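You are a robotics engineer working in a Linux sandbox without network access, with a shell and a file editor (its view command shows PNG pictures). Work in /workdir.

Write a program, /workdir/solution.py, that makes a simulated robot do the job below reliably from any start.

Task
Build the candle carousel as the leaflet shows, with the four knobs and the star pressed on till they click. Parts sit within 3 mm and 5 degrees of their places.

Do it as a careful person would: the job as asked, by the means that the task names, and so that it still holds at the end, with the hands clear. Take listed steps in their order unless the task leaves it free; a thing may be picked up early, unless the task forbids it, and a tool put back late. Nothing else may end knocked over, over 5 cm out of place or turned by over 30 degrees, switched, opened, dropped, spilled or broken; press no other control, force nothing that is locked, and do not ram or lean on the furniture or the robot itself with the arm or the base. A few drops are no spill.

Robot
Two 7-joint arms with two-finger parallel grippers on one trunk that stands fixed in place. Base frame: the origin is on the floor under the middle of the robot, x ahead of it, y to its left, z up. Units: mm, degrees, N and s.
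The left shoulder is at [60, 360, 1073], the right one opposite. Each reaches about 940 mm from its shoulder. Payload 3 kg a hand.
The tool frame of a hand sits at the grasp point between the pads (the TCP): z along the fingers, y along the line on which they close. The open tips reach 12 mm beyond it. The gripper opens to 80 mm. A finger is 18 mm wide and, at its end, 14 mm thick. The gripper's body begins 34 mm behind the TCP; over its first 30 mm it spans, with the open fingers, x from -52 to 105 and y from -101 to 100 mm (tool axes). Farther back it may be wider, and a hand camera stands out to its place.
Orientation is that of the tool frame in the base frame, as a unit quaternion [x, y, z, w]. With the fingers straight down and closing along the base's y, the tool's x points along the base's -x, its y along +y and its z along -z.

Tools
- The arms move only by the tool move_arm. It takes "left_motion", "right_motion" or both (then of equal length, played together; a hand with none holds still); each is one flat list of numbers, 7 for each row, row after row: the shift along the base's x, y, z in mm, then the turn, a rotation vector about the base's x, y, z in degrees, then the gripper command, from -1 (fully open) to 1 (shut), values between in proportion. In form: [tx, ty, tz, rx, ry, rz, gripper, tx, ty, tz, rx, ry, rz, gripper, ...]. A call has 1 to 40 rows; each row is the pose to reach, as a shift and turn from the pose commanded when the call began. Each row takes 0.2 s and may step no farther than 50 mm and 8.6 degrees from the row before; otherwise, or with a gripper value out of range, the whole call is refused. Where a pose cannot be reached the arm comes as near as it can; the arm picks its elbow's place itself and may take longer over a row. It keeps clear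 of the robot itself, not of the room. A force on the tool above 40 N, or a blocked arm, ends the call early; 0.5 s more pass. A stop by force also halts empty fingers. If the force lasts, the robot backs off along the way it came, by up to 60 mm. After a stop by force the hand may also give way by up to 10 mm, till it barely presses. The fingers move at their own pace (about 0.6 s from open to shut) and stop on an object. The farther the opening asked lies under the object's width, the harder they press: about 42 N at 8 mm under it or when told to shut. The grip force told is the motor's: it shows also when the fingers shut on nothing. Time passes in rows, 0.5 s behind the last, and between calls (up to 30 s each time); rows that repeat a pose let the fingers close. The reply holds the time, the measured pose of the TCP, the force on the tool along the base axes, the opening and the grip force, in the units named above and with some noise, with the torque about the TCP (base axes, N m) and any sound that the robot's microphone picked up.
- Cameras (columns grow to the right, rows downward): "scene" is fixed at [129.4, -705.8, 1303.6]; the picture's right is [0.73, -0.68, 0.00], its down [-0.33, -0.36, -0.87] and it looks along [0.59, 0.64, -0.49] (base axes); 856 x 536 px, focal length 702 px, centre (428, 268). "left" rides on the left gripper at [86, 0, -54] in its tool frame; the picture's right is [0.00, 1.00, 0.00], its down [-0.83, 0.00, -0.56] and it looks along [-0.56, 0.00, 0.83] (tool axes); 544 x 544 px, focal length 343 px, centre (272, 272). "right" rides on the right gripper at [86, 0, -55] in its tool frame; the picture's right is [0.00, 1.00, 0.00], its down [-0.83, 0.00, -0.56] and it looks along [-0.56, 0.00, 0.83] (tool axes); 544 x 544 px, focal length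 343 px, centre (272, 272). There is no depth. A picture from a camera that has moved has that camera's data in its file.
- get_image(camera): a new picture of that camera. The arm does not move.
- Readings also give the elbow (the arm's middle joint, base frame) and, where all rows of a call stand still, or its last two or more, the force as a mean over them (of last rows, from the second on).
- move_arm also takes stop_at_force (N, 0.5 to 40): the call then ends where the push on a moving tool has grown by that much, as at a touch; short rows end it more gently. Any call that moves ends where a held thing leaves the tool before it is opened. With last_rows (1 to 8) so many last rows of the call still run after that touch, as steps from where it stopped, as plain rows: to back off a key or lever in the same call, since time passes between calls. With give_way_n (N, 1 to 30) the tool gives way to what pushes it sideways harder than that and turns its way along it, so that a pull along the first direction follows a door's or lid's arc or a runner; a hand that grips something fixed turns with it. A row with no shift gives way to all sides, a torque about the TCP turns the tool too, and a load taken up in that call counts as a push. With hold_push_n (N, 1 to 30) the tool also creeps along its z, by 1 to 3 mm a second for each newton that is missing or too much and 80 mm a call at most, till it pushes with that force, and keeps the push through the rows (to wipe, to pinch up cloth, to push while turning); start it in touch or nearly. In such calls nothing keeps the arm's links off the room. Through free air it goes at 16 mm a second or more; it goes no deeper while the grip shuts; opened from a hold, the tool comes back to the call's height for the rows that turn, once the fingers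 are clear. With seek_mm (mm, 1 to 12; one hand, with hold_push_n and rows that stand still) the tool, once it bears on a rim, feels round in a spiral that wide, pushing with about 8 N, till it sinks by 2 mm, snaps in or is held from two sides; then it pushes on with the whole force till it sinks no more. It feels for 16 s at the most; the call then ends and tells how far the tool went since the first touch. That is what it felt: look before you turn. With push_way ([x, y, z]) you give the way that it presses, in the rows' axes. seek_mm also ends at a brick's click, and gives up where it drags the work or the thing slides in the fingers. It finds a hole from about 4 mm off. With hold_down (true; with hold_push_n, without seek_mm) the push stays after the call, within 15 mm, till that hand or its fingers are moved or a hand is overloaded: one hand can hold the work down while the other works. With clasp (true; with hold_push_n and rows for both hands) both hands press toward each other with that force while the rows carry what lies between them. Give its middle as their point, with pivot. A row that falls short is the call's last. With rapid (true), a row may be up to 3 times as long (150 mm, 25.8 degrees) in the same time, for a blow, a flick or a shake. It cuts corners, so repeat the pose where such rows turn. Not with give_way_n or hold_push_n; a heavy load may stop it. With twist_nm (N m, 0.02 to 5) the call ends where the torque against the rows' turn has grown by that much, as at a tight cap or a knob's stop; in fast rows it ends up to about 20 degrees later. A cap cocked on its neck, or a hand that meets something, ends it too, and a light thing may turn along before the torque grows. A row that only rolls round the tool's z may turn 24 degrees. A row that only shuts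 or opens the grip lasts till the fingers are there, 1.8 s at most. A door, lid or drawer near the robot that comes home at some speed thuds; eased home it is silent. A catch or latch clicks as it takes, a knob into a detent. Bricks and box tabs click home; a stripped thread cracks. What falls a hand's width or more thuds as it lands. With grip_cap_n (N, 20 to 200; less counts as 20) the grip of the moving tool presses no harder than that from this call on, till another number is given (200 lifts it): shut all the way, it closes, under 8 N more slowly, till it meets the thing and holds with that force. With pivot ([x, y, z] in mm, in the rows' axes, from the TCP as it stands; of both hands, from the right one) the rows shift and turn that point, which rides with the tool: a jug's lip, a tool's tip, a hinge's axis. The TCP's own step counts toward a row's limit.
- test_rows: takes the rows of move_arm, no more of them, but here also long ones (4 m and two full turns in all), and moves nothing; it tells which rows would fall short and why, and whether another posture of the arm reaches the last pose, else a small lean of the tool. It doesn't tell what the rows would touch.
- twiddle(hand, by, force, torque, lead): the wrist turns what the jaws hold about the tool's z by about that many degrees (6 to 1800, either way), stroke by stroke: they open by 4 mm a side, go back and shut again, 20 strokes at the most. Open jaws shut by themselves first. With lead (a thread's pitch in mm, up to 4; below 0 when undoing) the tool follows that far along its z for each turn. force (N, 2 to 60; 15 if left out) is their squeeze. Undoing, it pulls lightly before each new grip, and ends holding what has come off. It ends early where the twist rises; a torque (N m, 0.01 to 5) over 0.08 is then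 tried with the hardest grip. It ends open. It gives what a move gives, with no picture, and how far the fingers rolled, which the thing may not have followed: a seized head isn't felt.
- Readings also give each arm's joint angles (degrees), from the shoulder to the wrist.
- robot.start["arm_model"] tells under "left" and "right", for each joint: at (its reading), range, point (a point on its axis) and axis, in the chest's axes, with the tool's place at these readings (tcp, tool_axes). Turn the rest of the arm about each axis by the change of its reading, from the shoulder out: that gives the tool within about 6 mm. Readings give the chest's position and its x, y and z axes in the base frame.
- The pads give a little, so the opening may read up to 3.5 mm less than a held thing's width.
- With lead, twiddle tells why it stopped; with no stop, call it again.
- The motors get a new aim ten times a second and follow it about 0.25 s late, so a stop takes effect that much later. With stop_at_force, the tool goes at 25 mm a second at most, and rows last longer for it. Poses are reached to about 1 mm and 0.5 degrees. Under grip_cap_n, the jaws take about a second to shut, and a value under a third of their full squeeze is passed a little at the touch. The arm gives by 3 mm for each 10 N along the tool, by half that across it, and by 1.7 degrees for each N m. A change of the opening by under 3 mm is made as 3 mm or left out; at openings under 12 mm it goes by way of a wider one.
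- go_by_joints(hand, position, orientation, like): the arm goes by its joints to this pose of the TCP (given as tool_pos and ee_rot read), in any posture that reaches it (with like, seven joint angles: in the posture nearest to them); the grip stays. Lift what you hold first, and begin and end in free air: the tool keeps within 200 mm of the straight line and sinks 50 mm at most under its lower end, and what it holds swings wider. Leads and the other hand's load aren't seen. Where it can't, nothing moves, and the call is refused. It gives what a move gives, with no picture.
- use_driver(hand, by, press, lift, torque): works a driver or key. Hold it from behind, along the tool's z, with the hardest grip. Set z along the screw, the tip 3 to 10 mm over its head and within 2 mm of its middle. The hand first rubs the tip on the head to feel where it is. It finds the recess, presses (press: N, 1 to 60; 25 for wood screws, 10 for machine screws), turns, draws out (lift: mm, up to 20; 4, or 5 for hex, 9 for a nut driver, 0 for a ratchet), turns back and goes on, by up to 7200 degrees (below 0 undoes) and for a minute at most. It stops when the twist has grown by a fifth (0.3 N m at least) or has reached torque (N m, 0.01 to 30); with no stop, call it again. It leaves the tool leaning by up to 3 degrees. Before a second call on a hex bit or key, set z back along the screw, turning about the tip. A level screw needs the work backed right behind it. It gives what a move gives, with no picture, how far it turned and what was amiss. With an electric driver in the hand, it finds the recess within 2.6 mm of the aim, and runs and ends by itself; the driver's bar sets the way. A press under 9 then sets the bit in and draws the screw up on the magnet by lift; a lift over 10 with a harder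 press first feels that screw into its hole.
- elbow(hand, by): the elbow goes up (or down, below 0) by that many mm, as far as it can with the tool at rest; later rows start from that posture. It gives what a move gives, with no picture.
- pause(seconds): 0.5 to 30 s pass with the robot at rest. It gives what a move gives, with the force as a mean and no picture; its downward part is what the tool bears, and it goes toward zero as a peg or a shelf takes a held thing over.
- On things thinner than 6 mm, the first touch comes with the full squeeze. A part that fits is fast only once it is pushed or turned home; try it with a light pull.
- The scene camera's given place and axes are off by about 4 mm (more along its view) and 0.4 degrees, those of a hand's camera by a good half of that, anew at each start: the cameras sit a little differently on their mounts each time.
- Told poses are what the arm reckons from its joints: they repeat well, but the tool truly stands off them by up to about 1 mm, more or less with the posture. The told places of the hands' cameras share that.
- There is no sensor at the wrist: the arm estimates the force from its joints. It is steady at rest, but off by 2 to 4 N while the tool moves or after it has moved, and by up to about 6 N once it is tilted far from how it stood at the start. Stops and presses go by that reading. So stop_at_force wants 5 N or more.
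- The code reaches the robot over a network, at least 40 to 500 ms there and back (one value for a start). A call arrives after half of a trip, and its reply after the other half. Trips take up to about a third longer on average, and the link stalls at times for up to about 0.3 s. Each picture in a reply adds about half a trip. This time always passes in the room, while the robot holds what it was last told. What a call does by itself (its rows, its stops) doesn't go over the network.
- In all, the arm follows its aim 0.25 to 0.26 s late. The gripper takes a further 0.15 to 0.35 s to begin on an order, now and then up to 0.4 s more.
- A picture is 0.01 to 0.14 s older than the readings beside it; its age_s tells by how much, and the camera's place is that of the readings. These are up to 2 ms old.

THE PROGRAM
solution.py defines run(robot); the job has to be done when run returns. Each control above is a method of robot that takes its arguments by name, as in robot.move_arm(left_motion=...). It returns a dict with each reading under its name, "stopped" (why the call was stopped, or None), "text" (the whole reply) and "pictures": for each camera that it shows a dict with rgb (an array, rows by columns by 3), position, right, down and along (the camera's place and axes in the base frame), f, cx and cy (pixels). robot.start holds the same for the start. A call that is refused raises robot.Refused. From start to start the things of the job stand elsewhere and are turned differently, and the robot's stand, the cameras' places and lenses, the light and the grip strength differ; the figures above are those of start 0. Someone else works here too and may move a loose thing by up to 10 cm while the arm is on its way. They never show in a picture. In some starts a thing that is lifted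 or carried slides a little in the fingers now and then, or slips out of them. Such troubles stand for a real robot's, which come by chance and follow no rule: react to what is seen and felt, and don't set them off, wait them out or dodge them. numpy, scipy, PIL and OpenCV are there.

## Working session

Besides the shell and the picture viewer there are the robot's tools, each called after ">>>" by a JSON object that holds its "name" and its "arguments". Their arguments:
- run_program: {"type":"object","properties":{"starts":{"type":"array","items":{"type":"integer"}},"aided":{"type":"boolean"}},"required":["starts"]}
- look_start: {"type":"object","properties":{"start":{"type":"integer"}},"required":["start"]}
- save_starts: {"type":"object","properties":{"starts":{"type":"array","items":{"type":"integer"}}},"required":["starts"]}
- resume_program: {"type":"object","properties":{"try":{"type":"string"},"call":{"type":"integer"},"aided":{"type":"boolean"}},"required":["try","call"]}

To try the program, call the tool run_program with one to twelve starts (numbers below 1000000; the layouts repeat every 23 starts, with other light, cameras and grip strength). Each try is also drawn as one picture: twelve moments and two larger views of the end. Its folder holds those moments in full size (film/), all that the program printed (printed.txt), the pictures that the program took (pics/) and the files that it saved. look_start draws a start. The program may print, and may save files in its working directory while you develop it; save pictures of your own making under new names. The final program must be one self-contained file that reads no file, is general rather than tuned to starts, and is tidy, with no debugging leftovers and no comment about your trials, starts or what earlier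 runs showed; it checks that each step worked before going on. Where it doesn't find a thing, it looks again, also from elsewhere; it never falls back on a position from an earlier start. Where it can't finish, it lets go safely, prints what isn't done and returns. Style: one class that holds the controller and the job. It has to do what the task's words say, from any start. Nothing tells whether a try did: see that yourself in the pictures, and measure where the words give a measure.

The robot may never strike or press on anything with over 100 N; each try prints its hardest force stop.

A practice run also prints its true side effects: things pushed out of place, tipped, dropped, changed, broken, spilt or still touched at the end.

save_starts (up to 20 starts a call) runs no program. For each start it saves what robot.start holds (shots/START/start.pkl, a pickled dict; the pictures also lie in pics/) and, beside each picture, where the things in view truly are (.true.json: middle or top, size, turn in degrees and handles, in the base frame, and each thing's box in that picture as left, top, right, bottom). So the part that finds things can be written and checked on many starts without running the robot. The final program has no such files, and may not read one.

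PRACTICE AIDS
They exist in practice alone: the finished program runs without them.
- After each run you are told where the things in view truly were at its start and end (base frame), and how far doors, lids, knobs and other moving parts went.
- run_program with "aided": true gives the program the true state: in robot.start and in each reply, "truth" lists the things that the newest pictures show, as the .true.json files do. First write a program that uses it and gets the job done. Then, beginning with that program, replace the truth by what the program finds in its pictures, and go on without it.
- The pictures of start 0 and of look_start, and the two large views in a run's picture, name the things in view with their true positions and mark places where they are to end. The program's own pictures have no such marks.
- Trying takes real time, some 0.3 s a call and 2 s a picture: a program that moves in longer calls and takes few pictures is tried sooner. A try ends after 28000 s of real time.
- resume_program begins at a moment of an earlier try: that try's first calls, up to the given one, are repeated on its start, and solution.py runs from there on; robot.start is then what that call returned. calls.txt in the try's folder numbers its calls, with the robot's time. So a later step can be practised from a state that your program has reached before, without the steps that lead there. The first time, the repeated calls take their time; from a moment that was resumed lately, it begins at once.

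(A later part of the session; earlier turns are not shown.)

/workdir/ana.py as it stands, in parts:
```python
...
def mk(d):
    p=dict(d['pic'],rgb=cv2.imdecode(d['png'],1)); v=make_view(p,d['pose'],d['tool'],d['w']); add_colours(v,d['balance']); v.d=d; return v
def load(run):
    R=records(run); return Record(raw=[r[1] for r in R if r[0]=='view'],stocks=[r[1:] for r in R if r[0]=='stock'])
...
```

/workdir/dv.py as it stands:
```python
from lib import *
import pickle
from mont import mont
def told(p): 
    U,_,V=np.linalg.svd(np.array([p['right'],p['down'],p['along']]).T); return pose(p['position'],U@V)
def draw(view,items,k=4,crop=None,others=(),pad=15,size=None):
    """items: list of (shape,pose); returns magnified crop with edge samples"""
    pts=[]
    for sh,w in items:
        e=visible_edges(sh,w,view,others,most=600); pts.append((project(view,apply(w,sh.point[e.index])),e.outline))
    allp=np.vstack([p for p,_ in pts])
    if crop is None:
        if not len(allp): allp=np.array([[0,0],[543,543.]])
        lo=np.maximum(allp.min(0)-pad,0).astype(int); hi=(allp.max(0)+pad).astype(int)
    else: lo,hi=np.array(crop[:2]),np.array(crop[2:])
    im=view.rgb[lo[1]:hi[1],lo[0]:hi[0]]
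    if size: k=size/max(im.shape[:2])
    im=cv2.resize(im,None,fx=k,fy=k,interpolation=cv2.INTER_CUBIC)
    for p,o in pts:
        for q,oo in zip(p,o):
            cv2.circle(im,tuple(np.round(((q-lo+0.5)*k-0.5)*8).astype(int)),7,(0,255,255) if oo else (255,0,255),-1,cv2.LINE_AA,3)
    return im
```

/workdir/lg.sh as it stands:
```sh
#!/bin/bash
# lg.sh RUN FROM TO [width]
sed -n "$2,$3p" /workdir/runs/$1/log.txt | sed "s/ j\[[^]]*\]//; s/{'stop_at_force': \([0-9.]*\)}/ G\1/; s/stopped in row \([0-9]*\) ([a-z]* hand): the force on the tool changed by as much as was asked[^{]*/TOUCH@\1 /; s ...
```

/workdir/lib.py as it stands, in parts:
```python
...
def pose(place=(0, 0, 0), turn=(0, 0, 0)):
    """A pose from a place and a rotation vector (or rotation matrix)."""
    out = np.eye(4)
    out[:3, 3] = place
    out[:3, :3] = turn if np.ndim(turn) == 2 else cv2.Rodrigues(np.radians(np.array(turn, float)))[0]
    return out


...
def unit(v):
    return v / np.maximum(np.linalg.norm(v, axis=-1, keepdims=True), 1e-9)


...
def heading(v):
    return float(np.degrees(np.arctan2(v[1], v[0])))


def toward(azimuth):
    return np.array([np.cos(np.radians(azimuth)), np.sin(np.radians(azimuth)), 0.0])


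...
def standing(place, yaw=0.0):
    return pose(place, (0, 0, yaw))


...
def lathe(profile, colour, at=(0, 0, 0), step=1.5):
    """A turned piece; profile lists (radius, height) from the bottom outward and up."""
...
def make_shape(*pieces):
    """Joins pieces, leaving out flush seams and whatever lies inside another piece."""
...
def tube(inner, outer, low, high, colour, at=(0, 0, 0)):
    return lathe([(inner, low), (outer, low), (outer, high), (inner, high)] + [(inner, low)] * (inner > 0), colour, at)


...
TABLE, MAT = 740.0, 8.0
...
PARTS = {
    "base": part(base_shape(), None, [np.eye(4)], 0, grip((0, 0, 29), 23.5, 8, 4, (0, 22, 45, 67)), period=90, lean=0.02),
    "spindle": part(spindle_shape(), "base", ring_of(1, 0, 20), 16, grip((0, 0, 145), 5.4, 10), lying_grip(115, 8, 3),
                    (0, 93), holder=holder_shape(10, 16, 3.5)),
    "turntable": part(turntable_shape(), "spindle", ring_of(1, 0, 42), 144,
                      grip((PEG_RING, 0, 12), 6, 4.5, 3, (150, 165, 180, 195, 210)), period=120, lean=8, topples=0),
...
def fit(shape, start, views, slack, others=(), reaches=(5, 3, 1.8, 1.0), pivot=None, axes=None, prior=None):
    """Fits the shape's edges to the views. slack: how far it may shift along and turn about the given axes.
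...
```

View /workdir/v/m.png

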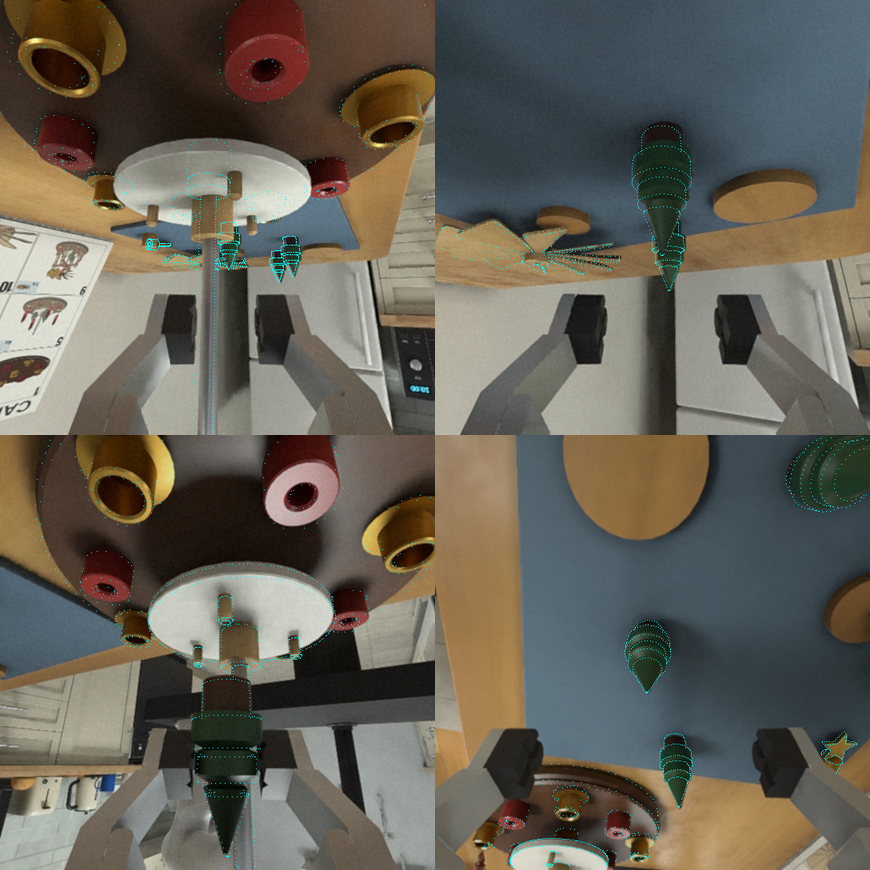

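```bash
cd /workdir; cat > t41.py <<'EOF'
from ana import *
for r in sys.argv[1:]:
    D=load(r); rows={'left':[], 'right':[]}
    for d in D.raw:
        if 'insert' not in d['stack']: continue
        v=mk(d); th=d['things']; b=th[0][1]; others=[(PARTS[k].shape,p) for k,p,s in th[1:]]
        if d['held']: v.blockers.append((PARTS[d['held'][0]].shape,d['tool']@d['held'][1]))
        st=standing((*b[:2,3],TABLE),heading(b[:3,0]))
        a=fit(PARTS['base'].shape,st,[v],(5,5,0.02,0.01,0.01,5),others,(5,5,2.5,1))
        f=fit(PARTS['base'].shape,st,[v],(5,5,3,0.01,0.01,5),others,(8,5,2.5,1))
        g=fit(PARTS['base'].shape,st,[v],(5,5,3,0.7,0.7,5),others,(8,5,2.5,1))
        T=d['tool']; tilt=np.degrees(np.arctan2(-T[2,0],-T[2,2]))
        rows[d['hand']].append('%s/%d:%.2f>%.2f>%.2f z%.1f'%(d['held'][0][:3],round(tilt),a.share,f.share,g.share,f.pose[2,3]-TABLE))
    for h in rows: print(r[4:],h,' | '.join(rows[h][::2][:9]))
EOF
(python t41.py 014_start{0,3,6} > /tmp/a.txt &  python t41.py 014_start{7,9,13} > /tmp/b.txt; wait; cat /tmp/a.txt /tmp/b.txt)
```

```text
start0 left spi/25:0.50>0.62>0.62 z-2.2 | tre/33:0.37>0.49>0.49 z-1.2 | sta/-67:0.58>0.60>0.61 z-2.9
start0 right tre/34:0.36>0.44>0.48 z-1.1 | can/10:0.43>0.54>0.55 z-2.0 | can/0:0.48>0.48>0.50 z-0.4 | pil/10:0.43>0.50>0.50 z-1.8 | pil/25:0.43>0.49>0.51 z-1.6 | bra/10:0.39>0.38>0.40 z0.3 | kno/10:0.47>0.49>0.50 z-1.4 | kno/0:0.40>0.42>0.46 z-1.0
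start3 left spi/10:0.54>0.62>0.62 z-1.8 | tre/34:0.41>0.47>0.46 z-0.6 | fan/0:0.46>0.45>0.43 z0.1
start3 right tre/34:0.38>0.43>0.43 z-0.8 | can/0:0.62>0.62>0.64 z-0.2 | can/0:0.56>0.57>0.56 z0.2 | pil/0:0.58>0.63>0.64 z-1.3 | pil/10:0.55>0.56>0.56 z-0.5 | kno/0:0.52>0.60>0.61 z-1.5 | kno/0:0.53>0.55>0.57 z-1.3
start6 left spi/10:0.56>0.59>0.60 z-1.1 | tre/34:0.42>0.46>0.46 z-0.5 | fan/10:0.41>0.45>0.49 z-0.9
start6 right tre/34:0.34>0.43>0.43 z-0.9 | can/0:0.60>0.60>0.61 z-0.3 | can/0:0.52>0.52>0.52 z0.0 | pil/0:0.49>0.51>0.51 z-0.8 | pil/18:0.48>0.50>0.51 z-0.7 | kno/0:0.51>0.58>0.61 z-1.6 | kno/0:0.52>0.60>0.58 z-1.7
start7 left spi/18:0.45>0.56>0.58 z-2.1 | tre/34:0.40>0.43>0.43 z-0.3 | can/18:0.38>0.39>0.37 z-0.3 | fan/10:0.39>0.39>0.37 z-0.4
start7 right tre/34:0.38>0.43>0.43 z-0.7 | can/0:0.50>0.53>0.52 z0.1 | pil/18:0.50>0.59>0.60 z-1.6 | pil/25:0.51>0.56>0.56 z-0.9 | bra/30:0.49>0.58>0.58 z-1.6 | kno/0:0.52>0.56>0.56 z-1.3
start9 left spi/10:0.46>0.54>0.55 z-2.1
start9 right tur/34:0.41>0.58>0.57 z-3.2 | tre/34:0.26>0.42>0.44 z-2.4
start13 left spi/0:0.50>0.56>0.55 z-1.7 | tre/34:0.32>0.38>0.39 z-1.0
start13 right tre/34:0.45>0.50>0.51 z-0.7 | can/0:0.63>0.64>0.67 z-0.4 | can/0:0.57>0.58>0.57 z-0.4 | pil/0:0.59>0.65>0.67 z-1.2 | pil/18:0.52>0.54>0.52 z-0.8
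```

```bash
cd /workdir; cat > t41.py <<'EOF'
from ana import *
TR={0:(687,-40),3:(643,26),6:(640,23),7:(686,51),9:(641,-39),13:(641,6)}
for r in sys.argv[1:]:
    D=load(r); rows={'left':[], 'right':[]}; tr=np.array(TR[int(r.split('start')[1])])
    for d in D.raw:
        if 'insert' not in d['stack']: continue
        v=mk(d); th=d['things']; b=th[0][1]; others=[(PARTS[k].shape,p) for k,p,s in th[1:]]
        if d['held']: v.blockers.append((PARTS[d['held'][0]].shape,d['tool']@d['held'][1]))
        st=standing((*b[:2,3],TABLE),heading(b[:3,0]))
        a=fit(PARTS['base'].shape,st,[v],(5,5,0.02,0.01,0.01,5),others,(5,5,2.5,1))
        f=fit(PARTS['base'].shape,st,[v],(5,5,3,0.01,0.01,5),others,(8,5,2.5,1))
        fw=unit((v.pose[:3,2])[:2]); lat=np.array([-fw[1],fw[0]])
        rows[d['hand']].append('%s %.1f>%.1f/%.1f'%(d['held'][0][:3],(a.pose[:2,3]-tr)@fw,(f.pose[:2,3]-tr)@fw,(f.pose[:2,3]-tr)@lat))
    for h in rows: print(r[4:],h,' | '.join(rows[h]))
EOF
(python t41.py 014_start{0,3,6} > /tmp/a.txt &  python t41.py 014_start{7,9,13} > /tmp/b.txt; wait; cat /tmp/a.txt /tmp/b.txt); for s in 0 3 6 7 9 13; do echo "== $s"; awk '/> advance/{k=$3} /seek_mm/{print k, $0}' runs/014_start$s/log.txt | sed "s/ j\[[^]]*\]//; s/{'hold_push_n[^}]*}//" | cut -c1-260; done
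```

```text
start0 left spi -1.7>-0.4/0.0 | tur -1.9>0.1/0.2 | tre -1.1>-0.6/-0.1 | fan -0.5>-0.0/0.6 | sta -1.4>-1.3/1.1
start0 right tre 0.1>0.3/1.5 | tre 0.5>0.8/0.4 | can -1.6>-1.3/1.7 | can -1.5>-1.2/0.8 | can 0.2>0.4/1.8 | can -0.2>0.0/0.9 | pil -0.6>-0.1/1.4 | pil 0.3>0.6/1.8 | pil -1.2>-0.6/0.5 | pil -0.3>0.3/1.6 | bra -2.0>-2.1/1.4 | kno -1.4>-0.4/1.6 | kno 0.1>0.2/2.0 | kno -1.3>-0.6/0.4 | kno -0.8>-0.2/1.7
start3 left spi 0.7>1.2/-2.2 | tur -1.7>-0.3/-1.3 | tre 2.2>2.5/-0.0 | tre -0.9>-0.5/-0.3 | fan -0.4>-0.4/-1.1 | sta -0.2>-0.3/-1.5
start3 right tre 0.2>0.4/1.9 | can -1.2>-1.0/1.2 | can -0.9>-0.8/0.3 | can 0.3>0.3/1.6 | can 0.4>0.3/0.7 | pil -0.3>-0.2/1.2 | pil -1.4>-1.1/1.0 | pil -0.4>-0.3/0.2 | pil -0.0>0.2/1.1 | bra -0.6>-0.9/1.0 | kno -1.1>-0.8/0.5 | kno -0.7>-0.2/1.5 | kno -0.5>-0.2/0.0 | kno 0.1>0.5/1.4
start6 left spi 0.1>0.3/1.1 | tur -0.5>0.9/1.3 | tre 0.4>0.6/-0.4 | tre -0.2>-0.1/1.0 | fan -0.0>0.2/0.2
start6 right tre 0.2>0.4/0.0 | can -0.9>-0.5/0.5 | can -0.6>-0.5/-0.6 | can 0.7>0.6/0.5 | can 0.5>0.5/-0.7 | pil -0.6>-0.1/0.3 | pil 0.3>0.5/0.5 | pil -1.1>-0.6/-0.5 | pil 0.3>0.6/-0.3 | bra 0.3>-0.6/-0.2 | kno -0.6>-0.2/-0.3 | kno 0.2>0.6/0.3 | kno -0.6>-0.1/-0.2 | kno -1.2>-1.2/-0.7
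start7 left spi -1.2>-0.5/-0.7 | tur -1.1>0.7/-0.3 | tre 0.6>0.7/-0.4 | tre -1.0>-0.6/-0.4 | can -0.1>0.1/-1.1 | kno -1.2>-1.1/-0.8 | fan -0.6>-0.6/-1.1 | sta -1.8>-1.9/1.0
start7 right tre -0.0>0.4/0.1 | can 1.2>0.9/-1.0 | can 0.1>0.1/1.3 | can 0.1>0.1/0.4 | pil -2.1>-1.3/0.2 | pil 0.4>0.5/1.4 | pil -0.9>-0.6/0.0 | pil -0.5>0.0/1.0 | bra -1.0>-0.1/0.9 | kno 0.6>0.8/1.2 | kno -0.8>-0.2/0.3 | kno -0.1>-0.6/1.3
start9 left spi 0.6>1.2/0.4
start9 right tur -1.9>0.5/-0.2 | tre -0.5>0.4/1.4 | tre -0.7>0.2/1.8 | tre -0.8>0.2/1.6
start13 left spi 0.3>0.8/-0.2 | tur -0.2>1.2/-0.6 | tre 0.5>0.8/0.2 | tre -0.1>0.7/-0.8
start13 right tre -0.7>-0.5/-0.1 | can -1.9>-1.8/-0.1 | can -2.0>-1.9/-0.9 | can -0.3>-0.4/0.5 | can 0.1>0.2/-0.3 | pil -1.6>-1.5/0.9 | pil -1.4>-1.3/-0.3 | pil -1.8>-1.2/-0.1 | pil -0.2>0.1/0.3
== 0
tree   #97 284s r n2 d(0.0 0.0 0.0) -> [659.8, -63.7, 814.7] F[-0.4, 0.2, 1.2] w23.4 stopped in row 2 (right hand): it sank and bears again, or is held from two sides; the commanded pose is now the measured one {'the right tool went since the first touch': [0.
tree   #119 355s r n2 d(0.0 0.0 0.0) -> [719.2, -52.9, 815.4] F[1.0, 1.3, 0.3] w23.0 stopped in row 2 (right hand): it sank and bears again, or is held from two sides; the commanded pose is now the measured one {'the right tool went since the first touch': [-1
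knob   #407 1092s r n2 d(0.0 0.0 0.0) -> [636.6, 9.7, 895.3] F[0.7, -0.8, 8.4] w17.9  {'the right tool went since the first touch': [0.3, -1.2, -0.4]}
== 3
tree   #100 296s r n2 d(0.0 0.0 0.0) -> [654.7, -7.8, 815.1] F[1.7, -0.5, 2.3] w23.7 stopped in row 2 (right hand): it sank and bears again, or is held from two sides; the commanded pose is now the measured one {'the right tool went since the first touch': [-1
tree   #124 375s l n2 d(0.0 0.0 0.0) -> [661.5, 57.0, 816.1] F[0.0, -1.7, 10.5] w22.9  {'the left tool went since the first touch': [-3.2, 2.2, -2.8]}
candle   #183 528s r n2 d(0.0 0.0 0.0) -> [633.9, 107.0, 807.2] F[1.2, -0.3, 1.4] w14.1 stopped in row 2 (right hand): it sank and bears again, or is held from two sides; the commanded pose is now the measured one {'the right tool went since the first touch': 
== 6
tree   #155 425s r n2 d(0.0 0.0 0.0) -> [672.6, 6.2, 814.8] F[-0.9, -1.8, 3.5] w23.2 stopped in row 2 (right hand): it sank and bears again, or is held from two sides; the commanded pose is now the measured one {'the right tool went since the first touch': [-0
tree   #177 488s l n2 d(0.0 0.0 0.0) -> [610.3, 5.8, 812.9] F[-0.1, -0.3, 4.5] w23.5 stopped in row 2 (left hand): it sank and bears again, or is held from two sides; the commanded pose is now the measured one {'the left tool went since the first touch': [0.1,
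== 7
tree   #101 284s r n2 d(0.0 0.0 0.0) -> [701.6, 17.6, 815.6] F[-0.3, -2.7, -0.6] w23.0 stopped in row 2 (right hand): it sank and bears again, or is held from two sides; the commanded pose is now the measured one {'the right tool went since the first touch': [
tree   #123 344s l n2 d(0.0 0.0 0.0) -> [704.5, 81.7, 815.1] F[0.3, -0.1, 1.7] w23.1 stopped in row 2 (left hand): it sank and bears again, or is held from two sides; the commanded pose is now the measured one {'the left tool went since the first touch': [-1.7
tree   #144 398s l n2 d(0.0 0.0 0.0) -> [648.0, 53.8, 814.9] F[0.8, 0.3, 2.5] w23.4 stopped in row 2 (left hand): it sank and bears again, or is held from two sides; the commanded pose is now the measured one {'the left tool went since the first touch': [0.7, 
== 9
== 13
tree   #102 294s r n2 d(0.0 0.0 0.0) -> [626.4, -27.9, 815.1] F[-0.3, 1.0, 0.9] w23.5 stopped in row 2 (right hand): it sank and bears again, or is held from two sides; the commanded pose is now the measured one {'the right tool went since the first touch': [-
tree   #123 358s l n2 d(0.0 0.0 0.0) -> [678.7, 8.3, 815.1] F[-2.0, 2.7, 3.3] w23.5 stopped in row 2 (left hand): it sank and bears again, or is held from two sides; the commanded pose is now the measured one {'the left tool went since the first touch': [0.4, 
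tree   #241 642s l n2 d(0.0 0.0 0.0) -> [622.9, 37.0, 814.8] F[-2.1, 1.0, 1.7] w23.5 stopped in row 2 (left hand): it sank and bears again, or is held from two sides; the commanded pose is now the measured one {'the left tool went since the first touch': [1.0,
candle   #262 697s r n2 d(0.0 0.0 0.0) -> [722.8, 10.9, 807.3] F[0.1, 1.5, 0.0] w13.9 stopped in row 2 (right hand): it sank and bears again, or is held from two sides; the commanded pose is now the measured one {'the right tool went since the first touch': [-
```

```bash
cd /workdir; for s in 0 3 6 7 13; do echo "== $s"; awk '/> advance/{k=$3} k=="tree" && /fit measure_held|fit measure_seat|seek_mm|    view/{print}' runs/014_start$s/log.txt | grep -B1 -A2 'fit measure_held' | grep -v '^--' | sed "s/ j\[[^]]*\]//; s/{'hold_push_n[^}]*}//; s/stopped in row.*went since/ /" | cut -c1-130; done
```

```text
== 0
    view 30 (662.5 -61.3 856.4 | t146.0 az43 yaw-137.4)
     fit measure_held 0.57/705 (663.5 -60.0 825.1 | t0.9 az-77 yaw42.7) d[-3.5 -2.8  2.7]
     fit measure_seat 0.65/1174 (685.0 -40.1 781.9 | t0.3 az-100 yaw102.9) d[-1.  -1.2 -0.1]
  #97 284s r n2 d(0.0 0.0 0.0) -> [659.8, -63.7, 814.7] F[-0.4, 0.2, 1.2] w23.4   the first touch': [0.5, 0.2, -12.4]}
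    view 35 (716.6 -50.1 856.4 | t146.0 az132 yaw-46.7)
     fit measure_held 0.54/723 (715.1 -48.5 824.7 | t0.2 az101 yaw132.9) d[-5.9  6.   2.7]
     fit measure_seat 0.54/1667 (687.4 -40.0 781.7 | t0.6 az-120 yaw102.6) d[ 2.2  1.1 -0.2]
  #119 355s r n2 d(0.0 0.0 0.0) -> [719.2, -52.9, 815.4] F[1.0, 1.3, 0.3] w23.0   the first touch': [-1.8, -0.9, -11.4]}
    view 40 (680.4 -7.0 856.7 | t146.6 az-77 yaw102.4)
     fit measure_held 0.51/750 (680.7 -8.3 825.4 | t2.7 az-50 yaw-77.3) d[ 0.1 -1.6 -1.3]
     fit measure_seat 0.53/1934 (686.2 -38.4 781.0 | t0.1 az-154 yaw100.1) d[-1.4  0.7 -0.6]
    view 41 (679.6 -3.3 860.1 | t143.9 az-75 yaw101.3)
== 3
    view 30 (652.9 -5.4 856.8 | t146.1 az112 yaw-68.1)
     fit measure_held 0.53/734 (651.6 -3.9 825.8 | t1.4 az47 yaw112.0) d[-1.3  1.6 -1.4]
     fit measure_seat 0.70/1165 (642.4 24.5 781.8 | t0.2 az165 yaw-67.6) d[ 1.4 -0.9 -0.1]
  #100 296s r n2 d(0.0 0.0 0.0) -> [654.7, -7.8, 815.1] F[1.7, -0.5, 2.3] w23.7   the first touch': [-1.9, 0.9, -11.2]}
    view 35 (662.6 49.9 856.9 | t146.1 az-127 yaw52.0)
     fit measure_held 0.50/744 (661.0 47.2 822.2 | t1.2 az-152 yaw-127.7) d[ 2.   2.4 -0.3]
     fit measure_seat 0.54/1515 (641.8 25.5 781.8 | t0.3 az-42 yaw-67.2) d[-1.1  2.1 -0. ]
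  #124 375s l n2 d(0.0 0.0 0.0) -> [661.5, 57.0, 816.1] F[0.0, -1.7, 10.5] w22.9  {'the left tool went since the first touch': [-3
    view 40 (610.8 30.1 856.6 | t146.2 az-7 yaw172.9)
     fit measure_held 0.54/753 (612.4 30.4 825.8 | t2.0 az-22 yaw-7.0) d[ 1.7  0.2 -1.3]
     fit measure_seat 0.49/1887 (642.3 25.3 780.5 | t0.1 az-179 yaw-58.7) d[-0.1 -1.6 -1.3]
    view 41 (606.6 24.8 860.0 | t143.7 az-7 yaw173.4)
== 6
    view 49 (670.6 9.3 856.8 | t146.4 az140 yaw-40.1)
     fit measure_held 0.56/755 (668.5 10.3 825.4 | t0.8 az55 yaw140.1) d[ 2.5 -2.8 -2.4]
     fit measure_seat 0.63/1204 (640.8 21.8 781.8 | t0.1 az-152 yaw95.1) d[ 1.  -1.2 -0.1]
  #155 425s r n2 d(0.0 0.0 0.0) -> [672.6, 6.2, 814.8] F[-0.9, -1.8, 3.5] w23.2   the first touch': [-0.8, -0.4, -11.9]}
    view 54 (613.5 2.9 856.1 | t146.2 az35 yaw-144.6)
     fit measure_held 0.52/742 (614.1 3.4 825.8 | t1.2 az46 yaw35.2) d[-4.5 -2.9 -1.5]
     fit measure_seat 0.57/1538 (639.0 22.7 782.0 | t0.3 az-70 yaw93.3) d[-2.6  0.9  0.2]
  #177 488s l n2 d(0.0 0.0 0.0) -> [610.3, 5.8, 812.9] F[-0.1, -0.3, 4.5] w23.5   the first touch': [0.1, 4.0, -12.9]}
    view 59 (636.5 55.7 856.4 | t146.3 az-72 yaw108.5)
     fit measure_held 0.48/772 (636.8 55.3 825.2 | t2.1 az-65 yaw-71.5) d[ 0.4 -0.6  3.8]
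     fit measure_seat 0.48/1796 (641.2 24.0 781.4 | t0.5 az135 yaw88.8) d[ 2.1  0.7 -0.5]
    view 60 (640.8 59.6 860.3 | t143.8 az-71 yaw108.0)
== 7
    view 30 (700.3 21.5 857.3 | t146.2 az117 yaw-63.1)
     fit measure_held 0.51/721 (698.5 24.2 825.7 | t1.1 az51 yaw117.0) d[-1.7  2.8 -1.3]
     fit measure_seat 0.69/1168 (686.9 49.9 782.1 | t0.1 az82 yaw-62.9) d[ 1.1 -0.9  0.1]
  #101 284s r n2 d(0.0 0.0 0.0) -> [701.6, 17.6, 815.6] F[-0.3, -2.7, -0.6] w23.0   the first touch': [-2.2, 0.8, -11.4]}
    view 35 (705.1 77.6 857.4 | t146.0 az-123 yaw57.2)
     fit measure_held 0.50/744 (703.6 75.5 826.4 | t0.7 az-45 yaw-122.8) d[-1.6 -2.1 -0.9]
     fit measure_seat 0.44/1602 (686.0 52.6 782.4 | t0.6 az24 yaw-64.0) d[-0.4  2.8  0.3]
  #123 344s l n2 d(0.0 0.0 0.0) -> [704.5, 81.7, 815.1] F[0.3, -0.1, 1.7] w23.1   the first touch': [-1.7, -1.1, -11.6]}
    view 40 (653.8 55.2 857.0 | t146.7 az-5 yaw176.1)
     fit measure_held 0.53/747 (656.0 55.2 825.7 | t1.8 az-4 yaw-4.1) d[ 2.5  0.2 -1.7]
     fit measure_seat 0.46/1895 (683.9 50.2 781.2 | t0.3 az22 yaw-61.3) d[-1.6 -2.3 -1.2]
  #144 398s l n2 d(0.0 0.0 0.0) -> [648.0, 53.8, 814.9] F[0.8, 0.3, 2.5] w23.4   the first touch': [0.7, 2.2, -12.1]}
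== 13
    view 30 (628.7 -25.7 856.9 | t145.9 az68 yaw-111.5)
     fit measure_held 0.58/768 (628.9 -23.9 825.5 | t1.1 az11 yaw68.4) d[0.2 1.8 3.6]
     fit measure_seat 0.66/1221 (640.5 3.7 781.9 | t0.2 az-64 yaw128.5) d[-0.4 -1.5 -0. ]
  #102 294s r n2 d(0.0 0.0 0.0) -> [626.4, -27.9, 815.1] F[-0.3, 1.0, 0.9] w23.5   the first touch': [-1.4, 1.6, -11.8]}
    view 35 (674.1 8.8 855.3 | t145.7 az-142 yaw38.7)
     fit measure_held 0.51/706 (671.5 6.7 824.5 | t0.1 az-152 yaw-141.5) d[ 2.4  1.7 -2.2]
     fit measure_seat 0.50/1271 (642.2 6.8 781.9 | t0.2 az52 yaw127.5) d[ 1.9  2.7 -0. ]
  #123 358s l n2 d(0.0 0.0 0.0) -> [678.7, 8.3, 815.1] F[-2.0, 2.7, 3.3] w23.5   the first touch': [0.4, -5.5, -11.1]}
    view 81 (622.6 31.9 855.3 | t146.4 az-53 yaw127.8)
     fit measure_held 0.53/708 (623.6 30.8 824.5 | t1.6 az-36 yaw-52.4) d[-2.6  3.6 -2. ]
     fit measure_seat 0.43/1749 (639.9 5.2 780.7 | t0.4 az131 yaw119.5) d[-1.4 -1.2 -1.1]
  #241 642s l n2 d(0.0 0.0 0.0) -> [622.9, 37.0, 814.8] F[-2.1, 1.0, 1.7] w23.5   the first touch': [1.0, 0.1, -11.7]}
```

```bash
cd /workdir; cat > t42.py <<'EOF'
from ana import *
TR={0:(687,-40),3:(642.7,26.7),6:(640.5,23),7:(686,51),9:(640.5,-39),13:(641,5.5)}
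def tt(R,h=6,ring=33,hub=10):
    peg = [(0, h), (3, h), (3, 16), (2, 17), (0, 17)]
    return make_shape(lathe([(4.5, 1.5), (6, 0), (R, 0), (R, h), (4.5, h)], "white"), tube(4.5, hub, h, 26, "wood"),*[lathe(peg, "wood", ring * toward(120 * k)) for k in range(3)])
S=[tt(48),tt(49),tt(48,ring=34),tt(48,ring=32),tt(47)]
for r in sys.argv[1:]:
    D=load(r); tr=np.array(TR[int(r.split('start')[1])])
    for d in D.raw:
        if 'insert' not in d['stack'] or d['held'][0]!='tree': continue
        v=mk(d); th=d['things']; i=[k for k,p,s in th].index('turntable'); others=[(PARTS[k].shape,p) for k,p,s in th if k!='turntable']
        v.blockers.append((PARTS['tree'].shape,d['tool']@d['held'][1]))
        fw=unit((v.pose[:3,2])[:2]); lat=np.array([-fw[1],fw[0]]); out=[]
        for sh,sl in [(S[0],0.5)]+[(s,3) for s in S]:
            f=max((fit(sh,th[i][1]@standing((0,0,0),y),[v],(2,2,sl,.5,.5,6),others,pivot=(0,0,0)) for y in (0,-9,9)),key=lambda o:o.score)
            out.append('%.2f %.1f/%.1f z%.1f y%.1f'%(f.share,(f.pose[:2,3]-tr)@fw,(f.pose[:2,3]-tr)@lat,f.pose[2,3]-782,heading(f.pose[:3,0])%120))
        print(r[9:],d['hand'][0],' | '.join(out))
EOF
(python t42.py 014_start{0,3,6} > /tmp/a.txt &  python t42.py 014_start{7,9,13} > /tmp/b.txt; wait; cat /tmp/a.txt /tmp/b.txt); ./lg.sh 014_start13 262 346 175
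```

```text
0 r 0.65 -1.5/1.3 z-0.1 y102.9 | 0.65 -1.5/1.3 z-0.1 y102.9 | 0.61 1.1/1.2 z-1.4 y102.9 | 0.64 -1.1/1.3 z-0.4 y102.9 | 0.59 -1.6/1.3 z-0.1 y102.9 | 0.63 -3.9/1.3 z1.1 y102.9
0 r 0.63 -0.3/-0.4 z-0.2 y102.3 | 0.63 -0.3/-0.4 z-0.2 y102.3 | 0.59 2.4/-0.2 z-1.7 y102.7 | 0.61 -0.2/-0.3 z-0.3 y101.7 | 0.59 -0.2/-0.4 z-0.3 y103.0 | 0.59 -2.9/-0.6 z1.1 y102.0
0 l 0.56 -2.3/-0.4 z-0.5 y100.3 | 0.56 -2.3/-0.4 z-0.5 y100.3 | 0.58 0.6/-0.4 z-2.1 y100.3 | 0.60 -2.2/-0.4 z-0.6 y100.4 | 0.53 -2.3/-0.4 z-0.6 y100.3 | 0.43 -1.0/-0.4 z0.5 y100.2
3 r 0.70 -1.9/1.1 z-0.2 y52.4 | 0.70 -1.9/1.1 z-0.2 y52.3 | 0.64 0.5/1.1 z-1.4 y52.3 | 0.65 -1.6/1.1 z-0.4 y52.3 | 0.62 -2.0/1.1 z-0.2 y52.4 | 0.68 -4.4/1.1 z1.0 y52.4
3 l 0.62 1.3/0.1 z0.0 y52.6 | 0.62 1.3/0.1 z0.0 y52.6 | 0.58 4.1/-0.1 z-1.3 y52.4 | 0.59 1.4/0.2 z-0.0 y53.0 | 0.56 1.3/0.0 z0.0 y52.5 | 0.59 -1.5/0.2 z1.4 y52.8
3 l 0.56 -1.9/-1.4 z-0.5 y61.2 | 0.56 -1.8/-1.3 z-0.5 y61.2 | 0.56 1.0/-1.4 z-1.8 y61.5 | 0.58 -1.8/-1.4 z-0.5 y60.9 | 0.53 -1.8/-1.3 z-0.5 y61.6 | 0.53 -4.6/-1.3 z0.8 y61.1
6 r 0.62 -1.1/0.7 z-0.2 y95.1 | 0.62 -1.1/0.7 z-0.2 y95.1 | 0.58 1.5/1.0 z-1.5 y95.5 | 0.60 -0.5/0.8 z-0.5 y94.8 | 0.57 -1.1/0.7 z-0.2 y95.6 | 0.61 -3.4/0.5 z1.0 y95.0
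6 l 0.66 -1.9/0.6 z0.3 y93.4 | 0.66 -1.9/0.6 z0.3 y93.4 | 0.64 0.8/0.7 z-1.0 y93.6 | 0.67 -1.5/0.5 z0.1 y93.3 | 0.60 -1.9/0.6 z0.3 y93.6 | 0.63 -4.5/0.5 z1.6 y93.3
6 l 0.52 -2.2/1.0 z0.3 y88.9 | 0.52 -2.3/1.0 z0.3 y88.9 | 0.53 0.7/0.9 z-1.3 y88.4 | 0.52 -2.3/1.0 z0.3 y89.5 | 0.50 -2.1/1.0 z0.2 y88.2 | 0.45 -5.2/1.2 z1.8 y89.4
7 r 0.69 -1.4/-0.3 z0.1 y57.1 | 0.69 -1.4/-0.3 z0.1 y57.1 | 0.62 1.1/-0.3 z-1.1 y57.2 | 0.65 -0.9/-0.3 z-0.2 y57.1 | 0.62 -1.5/-0.3 z0.1 y57.2 | 0.68 -3.7/-0.3 z1.3 y57.2
7 l 0.46 -2.2/-0.8 z1.0 y56.1 | 0.45 -2.3/-0.8 z1.1 y56.0 | 0.49 0.7/-0.9 z-0.6 y55.9 | 0.47 -1.9/-0.8 z0.8 y56.5 | 0.46 -2.1/-0.8 z0.9 y55.8 | 0.41 -5.0/-0.7 z2.4 y56.4
7 l 0.55 -2.7/-0.9 z-0.1 y58.8 | 0.56 -2.7/-0.9 z-0.1 y58.8 | 0.58 0.2/-0.9 z-1.6 y59.0 | 0.58 -2.7/-0.9 z-0.2 y58.7 | 0.54 -2.6/-0.9 z-0.2 y58.9 | 0.46 -5.5/-0.9 z1.4 y58.6
9 r 0.57 -1.4/1.0 z-1.4 y105.3 | 0.57 -1.4/1.0 z-1.4 y105.3 | 0.54 1.3/1.2 z-2.8 y105.4 | 0.55 -0.7/1.0 z-1.8 y104.9 | 0.52 -1.2/1.0 z-1.5 y105.6 | 0.55 -3.8/0.8 z-0.2 y105.0
9 r 0.59 -1.6/1.3 z-1.4 y105.2 | 0.59 -1.6/1.3 z-1.4 y105.2 | 0.56 1.1/1.5 z-2.8 y105.4 | 0.58 -1.0/1.3 z-1.8 y104.8 | 0.55 -1.6/1.3 z-1.4 y105.6 | 0.57 -4.0/1.1 z-0.2 y105.0
9 r 0.59 -1.6/1.2 z-1.2 y105.2 | 0.59 -1.5/1.2 z-1.2 y105.2 | 0.57 1.1/1.4 z-2.6 y105.3 | 0.58 -1.0/1.2 z-1.5 y104.8 | 0.56 -1.4/1.2 z-1.3 y105.5 | 0.57 -4.0/1.0 z0.1 y104.9
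13 r 0.66 -1.9/-0.2 z-0.1 y8.5 | 0.66 -1.9/-0.2 z-0.1 y8.5 | 0.59 0.6/-0.2 z-1.4 y8.5 | 0.65 -1.3/-0.1 z-0.4 y8.5 | 0.57 -2.1/-0.2 z-0.1 y8.6 | 0.65 -3.9/-0.1 z0.9 y8.5
13 l 0.51 -1.8/-0.3 z-0.1 y7.5 | 0.51 -1.8/-0.2 z-0.1 y7.8 | 0.51 0.8/-0.7 z-1.4 y6.8 | 0.49 -1.6/-0.2 z-0.3 y8.8 | 0.48 -2.1/-0.4 z0.0 y6.3 | 0.42 0.4/-0.8 z0.7 y6.5
13 l 0.46 -2.2/-0.9 z-0.1 y119.9 | 0.46 -2.3/-1.0 z-0.0 y119.9 | 0.48 0.8/-0.9 z-1.6 y119.6 | 0.44 -2.3/-0.9 z-0.0 y0.2 | 0.45 -2.0/-0.9 z-0.2 y119.6 | 0.39 -5.3/-0.9 z1.5 y0.0
    > follow_base .  [573]
     fit follow_base 0.34/2968 (640.6 5.6 739.9 | t0.0 az-31 yaw-86.5) d[-0.1  0.2 -0.1]
    < follow_base True
     fit measure_seat 0.50/1271 (642.2 6.8 781.9 | t0.2 az52 yaw127.5) d[ 1.9  2.7 -0. ]
   < measure_seat (674.9 11.1 787.8 | t0.2 az52 yaw127.5)
  #121 345s l n5 d(4.0 4.5 -18.9) G7.0 -> [677.4, 13.4, 837.0] F[-1.8, 3.7, -1.1] w23.5  
  #122 348s l n19 d(0.2 -0.2 -22.4) G7.0 -> [677.8, 13.5, 826.8] F[-2.2, 3.2, 0.2] w23.5 TOUCH@12 
  #123 358s l n2 d(0.0 0.0 0.0){'hold_push_n': 12, 'push_way': [0, 0, -1], 'seek_mm': 4} -> [678.7, 8.3, 815.1] F[-2.0, 2.7, 3.3] w23.5 it sank and bears again, or is held fro
   > push left 13  [616]
  #124 360s l n20 d(0.0 0.0 -23.0) G9.7 -> [678.7, 7.8, 814.9] F[-1.7, 1.3, 1.8] w23.5 TOUCH@5 
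  #125 362s l n3 d(0.0 0.0 0.0) -> [678.5, 7.9, 814.4] F[-0.1, 0.3, -1.1] w41.5  
  < let_go (675.9 5.8 784.1 | t0.3 az12 yaw-141.4)
  #126 364s l n5 d(0.0 0.0 45.0) -> [679.2, 8.4, 859.8] F[-1.2, 0.9, -1.6] w41.5  
    view 36 (679.3 8.8 859.5 | t145.3 az-143 yaw39.0)
  > follow_base .  [629]
     fit follow_base 0.33/2957 (640.7 6.0 739.9 | t0.0 az-16 yaw-86.5) d[ 0.1  0.3 -0.1]
  < follow_base True
  > check_seat tree(675.0 11.4 787.8 | t0.2 az51 yaw-141.5) .  [630]
   > stands_at tree(675.0 11.4 787.8 | t0.2 az51 yaw-141.5) .  [630]
     fit stands_at 0.52/581 (672.5 4.4 787.1 | t4.7 az41 yaw-141.5) d[-2.5 -7.  -0.7]
  #128 369s l n18 d(8.4 7.9 72.8) -> [687.4, 16.0, 932.5] F[-1.3, 1.1, -1.1] w79.9  
  #129 373s l n15 d(6.9 6.6 -56.6) -> [694.2, 22.4, 876.2] F[-1.2, 0.4, 0.7] w79.9  
    view 37 (694.4 22.5 875.7 | t160.2 az-150 yaw-150.2)
  #131 377s l n16 d(-3.8 7.6 63.9) -> [690.8, 30.3, 939.7] F[-2.8, -1.6, -0.2] w79.9  
  #132 380s l n11 d(-2.6 4.0 -65.5) -> [687.6, 34.2, 874.3] F[-2.1, 1.3, -0.7] w79.9  
    view 38 (687.8 34.2 874.1 | t155.8 az-120 yaw60.2)
   > stands_at tree(675.0 11.4 787.8 | t0.2 az51 yaw-141.5) .  [649]
     fit stands_at 0.49/937 (674.1 5.4 786.4 | t1.2 az-150 yaw-141.5) d[-0.9 -6.  -1.4]
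  < check_seat False
!! seat_part: RuntimeError('the tree is not in its seat')
!! advance: RuntimeError('the tree is not in its seat')
> free_hands   [650]
> take_stock   [650]
  #134 382s l n1 d(0.0 0.0 0.0){'hand': 'left', 'by': 300} -> [687.7, 34.1, 873.8] F[-2.4, 2.3, 0.0] w79.9  {'left hand out of reach, approached as far as the arm can': 'row 1
  #135 386s l n18 d(-94.2 364.7 98.8) -> [593.2, 398.5, 972.8] F[-2.4, -0.5, -0.4] w79.9  
  #136 389s l n7 d(-23.2 91.5 17.2) -> [570.2, 490.5, 989.7] F[-0.7, 2.3, -1.2] w79.9  
  #138 392s l n10 d(149.8 -0.5 0.3) -> [719.7, 489.6, 989.8] F[-2.2, 2.4, -0.4] w79.9  
  #140 395s l n12 d(0.3 -199.6 0.2) -> [720.5, 290.5, 990.5] F[-0.2, 1.4, -0.1] w79.9  
  #142 399s l n11 d(-150.5 -0.5 -0.5) -> [569.1, 289.6, 989.8] F[-1.2, 1.5, -0.7] w79.9  
  #144 402s l n12 d(0.9 -199.6 0.2) -> [571.0, 90.0, 990.6] F[-0.2, 1.7, -1.1] w79.9  
  #146 405s l n10 d(149.0 0.0 -0.6) -> [720.2, 90.2, 989.4] F[-1.7, -0.4, 1.3] w79.9  
  #148 411s l n21 d(-270.2 359.8 60.6) -> [449.6, 450.2, 1050.3] F[-1.2, 1.0, 1.0] w79.9  
  #149 414s r n10 d(120.1 20.2 -59.9) -> [570.2, -429.8, 990.4] F[-0.1, -0.5, 0.6] w79.9  
  #151 417s r n10 d(149.8 -0.2 -0.4) -> [719.7, -430.2, 989.7] F[0.3, 0.0, 0.1] w79.9  
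  #153 421s r n12 d(0.3 200.2 0.3) -> [720.0, -229.8, 989.8] F[1.1, 0.3, -1.0] w79.9  
  #155 424s r n11 d(-150.0 -0.2 0.2) -> [570.1, -230.7, 989.9] F[1.2, 1.3, -0.1] w79.9  
  #157 428s r n12 d(-0.1 200.7 0.1) -> [570.1, -29.8, 990.2] F[0.3, -0.6, 0.6] w79.9  
  #159 431s r n10 d(149.9 -0.2 -0.2) -> [719.7, -30.1, 990.0] F[1.0, 0.3, 0.7] w79.9  
 > check_seat tree(675.1 11.1 786.5 | t0.2 az39 yaw127.6)  [718]
  #161 442s r n22 d(-269.7 -419.9 60.0) -> [450.1, -449.6, 1049.5] F[0.7, 1.3, -0.2] w79.9  
  #162 446s l n18 d(190.8 -332.5 -132.9) -> [640.9, 117.3, 916.9] F[-2.0, 3.5, -0.4] w79.9  
  #163 449s l n7 d(47.4 -83.2 -44.0) -> [687.8, 33.9, 873.1] F[-1.3, 3.3, -0.3] w79.9  
  #165 453s l n16 d(4.2 -7.4 27.6) -> [692.2, 27.2, 902.0] F[-2.3, 2.1, 0.6] w79.9  
  #166 456s l n11 d(2.2 -4.9 -27.4) -> [694.1, 21.7, 874.3] F[-2.4, 3.2, -0.2] w79.9  
  > stands_at tree(675.1 11.1 786.5 | t0.2 az39 yaw127.6) .  [744]
     fit stands_at 0.47/991 (673.2 4.2 786.6 | t2.0 az71 yaw127.6) d[-1.9 -6.9 -7.9]
 < check_seat False
  #168 465s l n24 d(-154.1 528.3 115.7) -> [540.3, 550.2, 989.2] F[-1.0, 2.2, -1.0] w79.9  
  #170 468s l n10 d(119.7 39.8 0.8) -> [659.5, 590.1, 989.7] F[-1.2, 0.6, 0.6] w79.9  
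  #172 472s l n13 d(40.5 -220.1 0.3) -> [700.0, 369.8, 990.2] F[-0.2, 1.7, -2.9] w79.9  
  #174 477s l n18 d(-140.0 -159.8 -0.2) -> [560.3, 209.8, 990.1] F[0.4, 3.2, 0.2] w79.9  
  #176 480s l n10 d(129.7 -29.8 -0.1) -> [689.7, 180.8, 989.7] F[-0.4, 1.1, 0.2] w79.9  
  #178 484s l n12 d(-89.7 -170.8 0.3) -> [600.6, 9.7, 990.3] F[-0.9, 1.2, 0.9] w79.9  
  #180 489s l n21 d(-150.6 440.3 59.7) -> [449.6, 450.0, 1050.0] F[-0.3, 1.2, -0.4] w79.9  
  #181 492s r n10 d(89.8 -40.7 -60.1) -> [540.0, -490.4, 989.8] F[0.9, 0.4, 0.3] w79.9  
  #183 495s r n10 d(120.0 -39.6 0.2) -> [659.8, -529.9, 990.2] F[0.8, 0.8, 0.6] w79.9  
  #185 499s r n13 d(40.2 219.9 -0.2) -> [699.9, -309.9, 989.8] F[1.2, 0.5, -0.6] w79.9  
  #187 503s r n18 d(-139.9 159.9 0.2) -> [560.6, -150.5, 990.7] F[1.7, 0.5, 0.8] w79.9  
  #189 506s r n10 d(129.4 30.5 -0.7) -> [689.8, -119.7, 989.5] F[0.5, 1.2, 0.8] w79.9  
  #191 510s r n12 d(-89.8 169.7 0.5) -> [600.4, 50.0, 989.7] F[1.6, 0.7, 0.1] w79.9  
 > check_seat tree(674.8 10.8 787.2 | t0.3 az27 yaw127.7)  [824]
  #193 523s r n23 d(-150.4 -500.0 60.3) -> [449.3, -450.0, 1049.8] F[1.1, 0.9, 0.2] w79.9  
  #194 527s l n18 d(190.7 -332.7 -132.3) -> [640.4, 118.1, 916.9] F[-2.2, 2.7, 1.5] w79.9  
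  #195 529s l n7 d(47.7 -84.2 -43.3) -> [687.8, 32.6, 874.7] F[-0.4, 1.3, 2.4] w79.9  
  #197 534s l n17 d(4.0 -6.7 26.8) -> [691.9, 25.3, 901.6] F[-2.7, 0.9, -0.4] w79.9  
  #198 536s l n11 d(2.2 -3.2 -26.3) -> [694.4, 25.9, 876.0] F[0.9, 2.6, 0.5] w79.9  {'left hand out of reach, approached as far as the arm can': 'row 7 (row 7: joint 1 at its 
!! look_at: RuntimeError('the left arm did not reach its pose')
!! check_seat: RuntimeError('the left arm did not reach its pose')
!! take_stock: RuntimeError('the left arm did not reach its pose')
> free_hands   [852]
```

```bash
cd /workdir; grep -h "out of reach" runs/014_start*/log.txt | grep -v "'by': 300" | sed "s/F\[[^]]*\]//" | cut -c1-330; echo; grep -n "^  #19[0-8] " runs/014_start13/log.txt | sed "s/F\[[^]]*\]//"| cut -c1-140; python - <<'EOF'
import pickle
s=pickle.load(open('/workdir/shots/0/start.pkl','rb'))
import numpy as np
np.set_printoptions(suppress=True,precision=2)
for h in ('left','right'):
    for k,v in s['arm_model'][h].items(): print(h,k,np.array(v).round(2).tolist())
EOF
```

```text
  #198 536s l n11 d(2.2 -3.2 -26.3) -> [694.4, 25.9, 876.0]  w79.9 j[164, -88, -93, 66, -67, 91, 69]  {'left hand out of reach, approached as far as the arm can': 'row 7 (row 7: joint 1 at its end (1 is at the shoulder); short by 2.0 mm and 3.0 degrees)'}
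  #510 1301s r n11 d(150.0 0.2 0.4) -> [715.0, -30.7, 989.4]  w79.8 j[164, -75, -91, 70, -75, 94, 55]  {'right hand out of reach, approached as far as the arm can': 'row 8 (row 8: joint 1 at its end (1 is at the shoulder); short by 5.0 mm and 0.0 degrees)'}

335:  #191 510s r n12 d(-89.8 169.7 0.5) -> [600.4, 50.0, 989.7]  w79.9 j[30, 27, 9, 93, -5, 60, 70]  
338:  #193 523s r n23 d(-150.4 -500.0 60.3) -> [449.3, -450.0, 1049.8]  w79.9 j[3, -25, -15, 147, -8, 58, -6]  
339:  #194 527s l n18 d(190.7 -332.7 -132.3) -> [640.4, 118.1, 916.9]  w79.9 j[139, -60, -107, 103, -42, 63, -52]  
340:  #195 529s l n7 d(47.7 -84.2 -43.3) -> [687.8, 32.6, 874.7]  w79.9 j[156, -73, -110, 83, -46, 66, -76]  
341:  #197 534s l n17 d(4.0 -6.7 26.8) -> [691.9, 25.3, 901.6]  w79.9 j[164, -68, -115, 74, -39, 75, 19]  
342:  #198 536s l n11 d(2.2 -3.2 -26.3) -> [694.4, 25.9, 876.0]  w79.9 j[164, -88, -93, 66, -67, 91, 69]  {'left hand out of reach, approach
left at [12.69, 1.08, 5.6, 129.94, -0.16, 48.97, 18.3]
left range [[-164.0, 164.0], [-99.0, 99.0], [-164.0, 164.0], [6.0, 174.0], [-164.0, 164.0], [-33.0, 179.0], [-209.0, 119.0]]
left point [[60.0, 360.0, 0.0], [60.0, 360.0, 0.0], [65.8, 358.7, 315.9], [144.1, 332.8, 314.4], [470.5, 224.6, 124.6], [470.5, 224.6, 124.6], [554.1, 196.9, 17.7]]
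left axis [[0.0, 0.0, -1.0], [0.22, 0.98, 0.0], [-0.02, 0.0, -1.0], [0.31, 0.95, -0.0], [-0.72, 0.24, 0.66], [0.32, 0.95, 0.0], [-0.0, -0.0, 1.0]]Traceback (most recent call last):
  File "<stdin>", line 6, in <module>
numpy._core._exceptions._UFuncOutputCastingError: Cannot cast ufunc 'multiply' output from dtype('float64') to dtype('bool') with casting rule 'same_kind'
```

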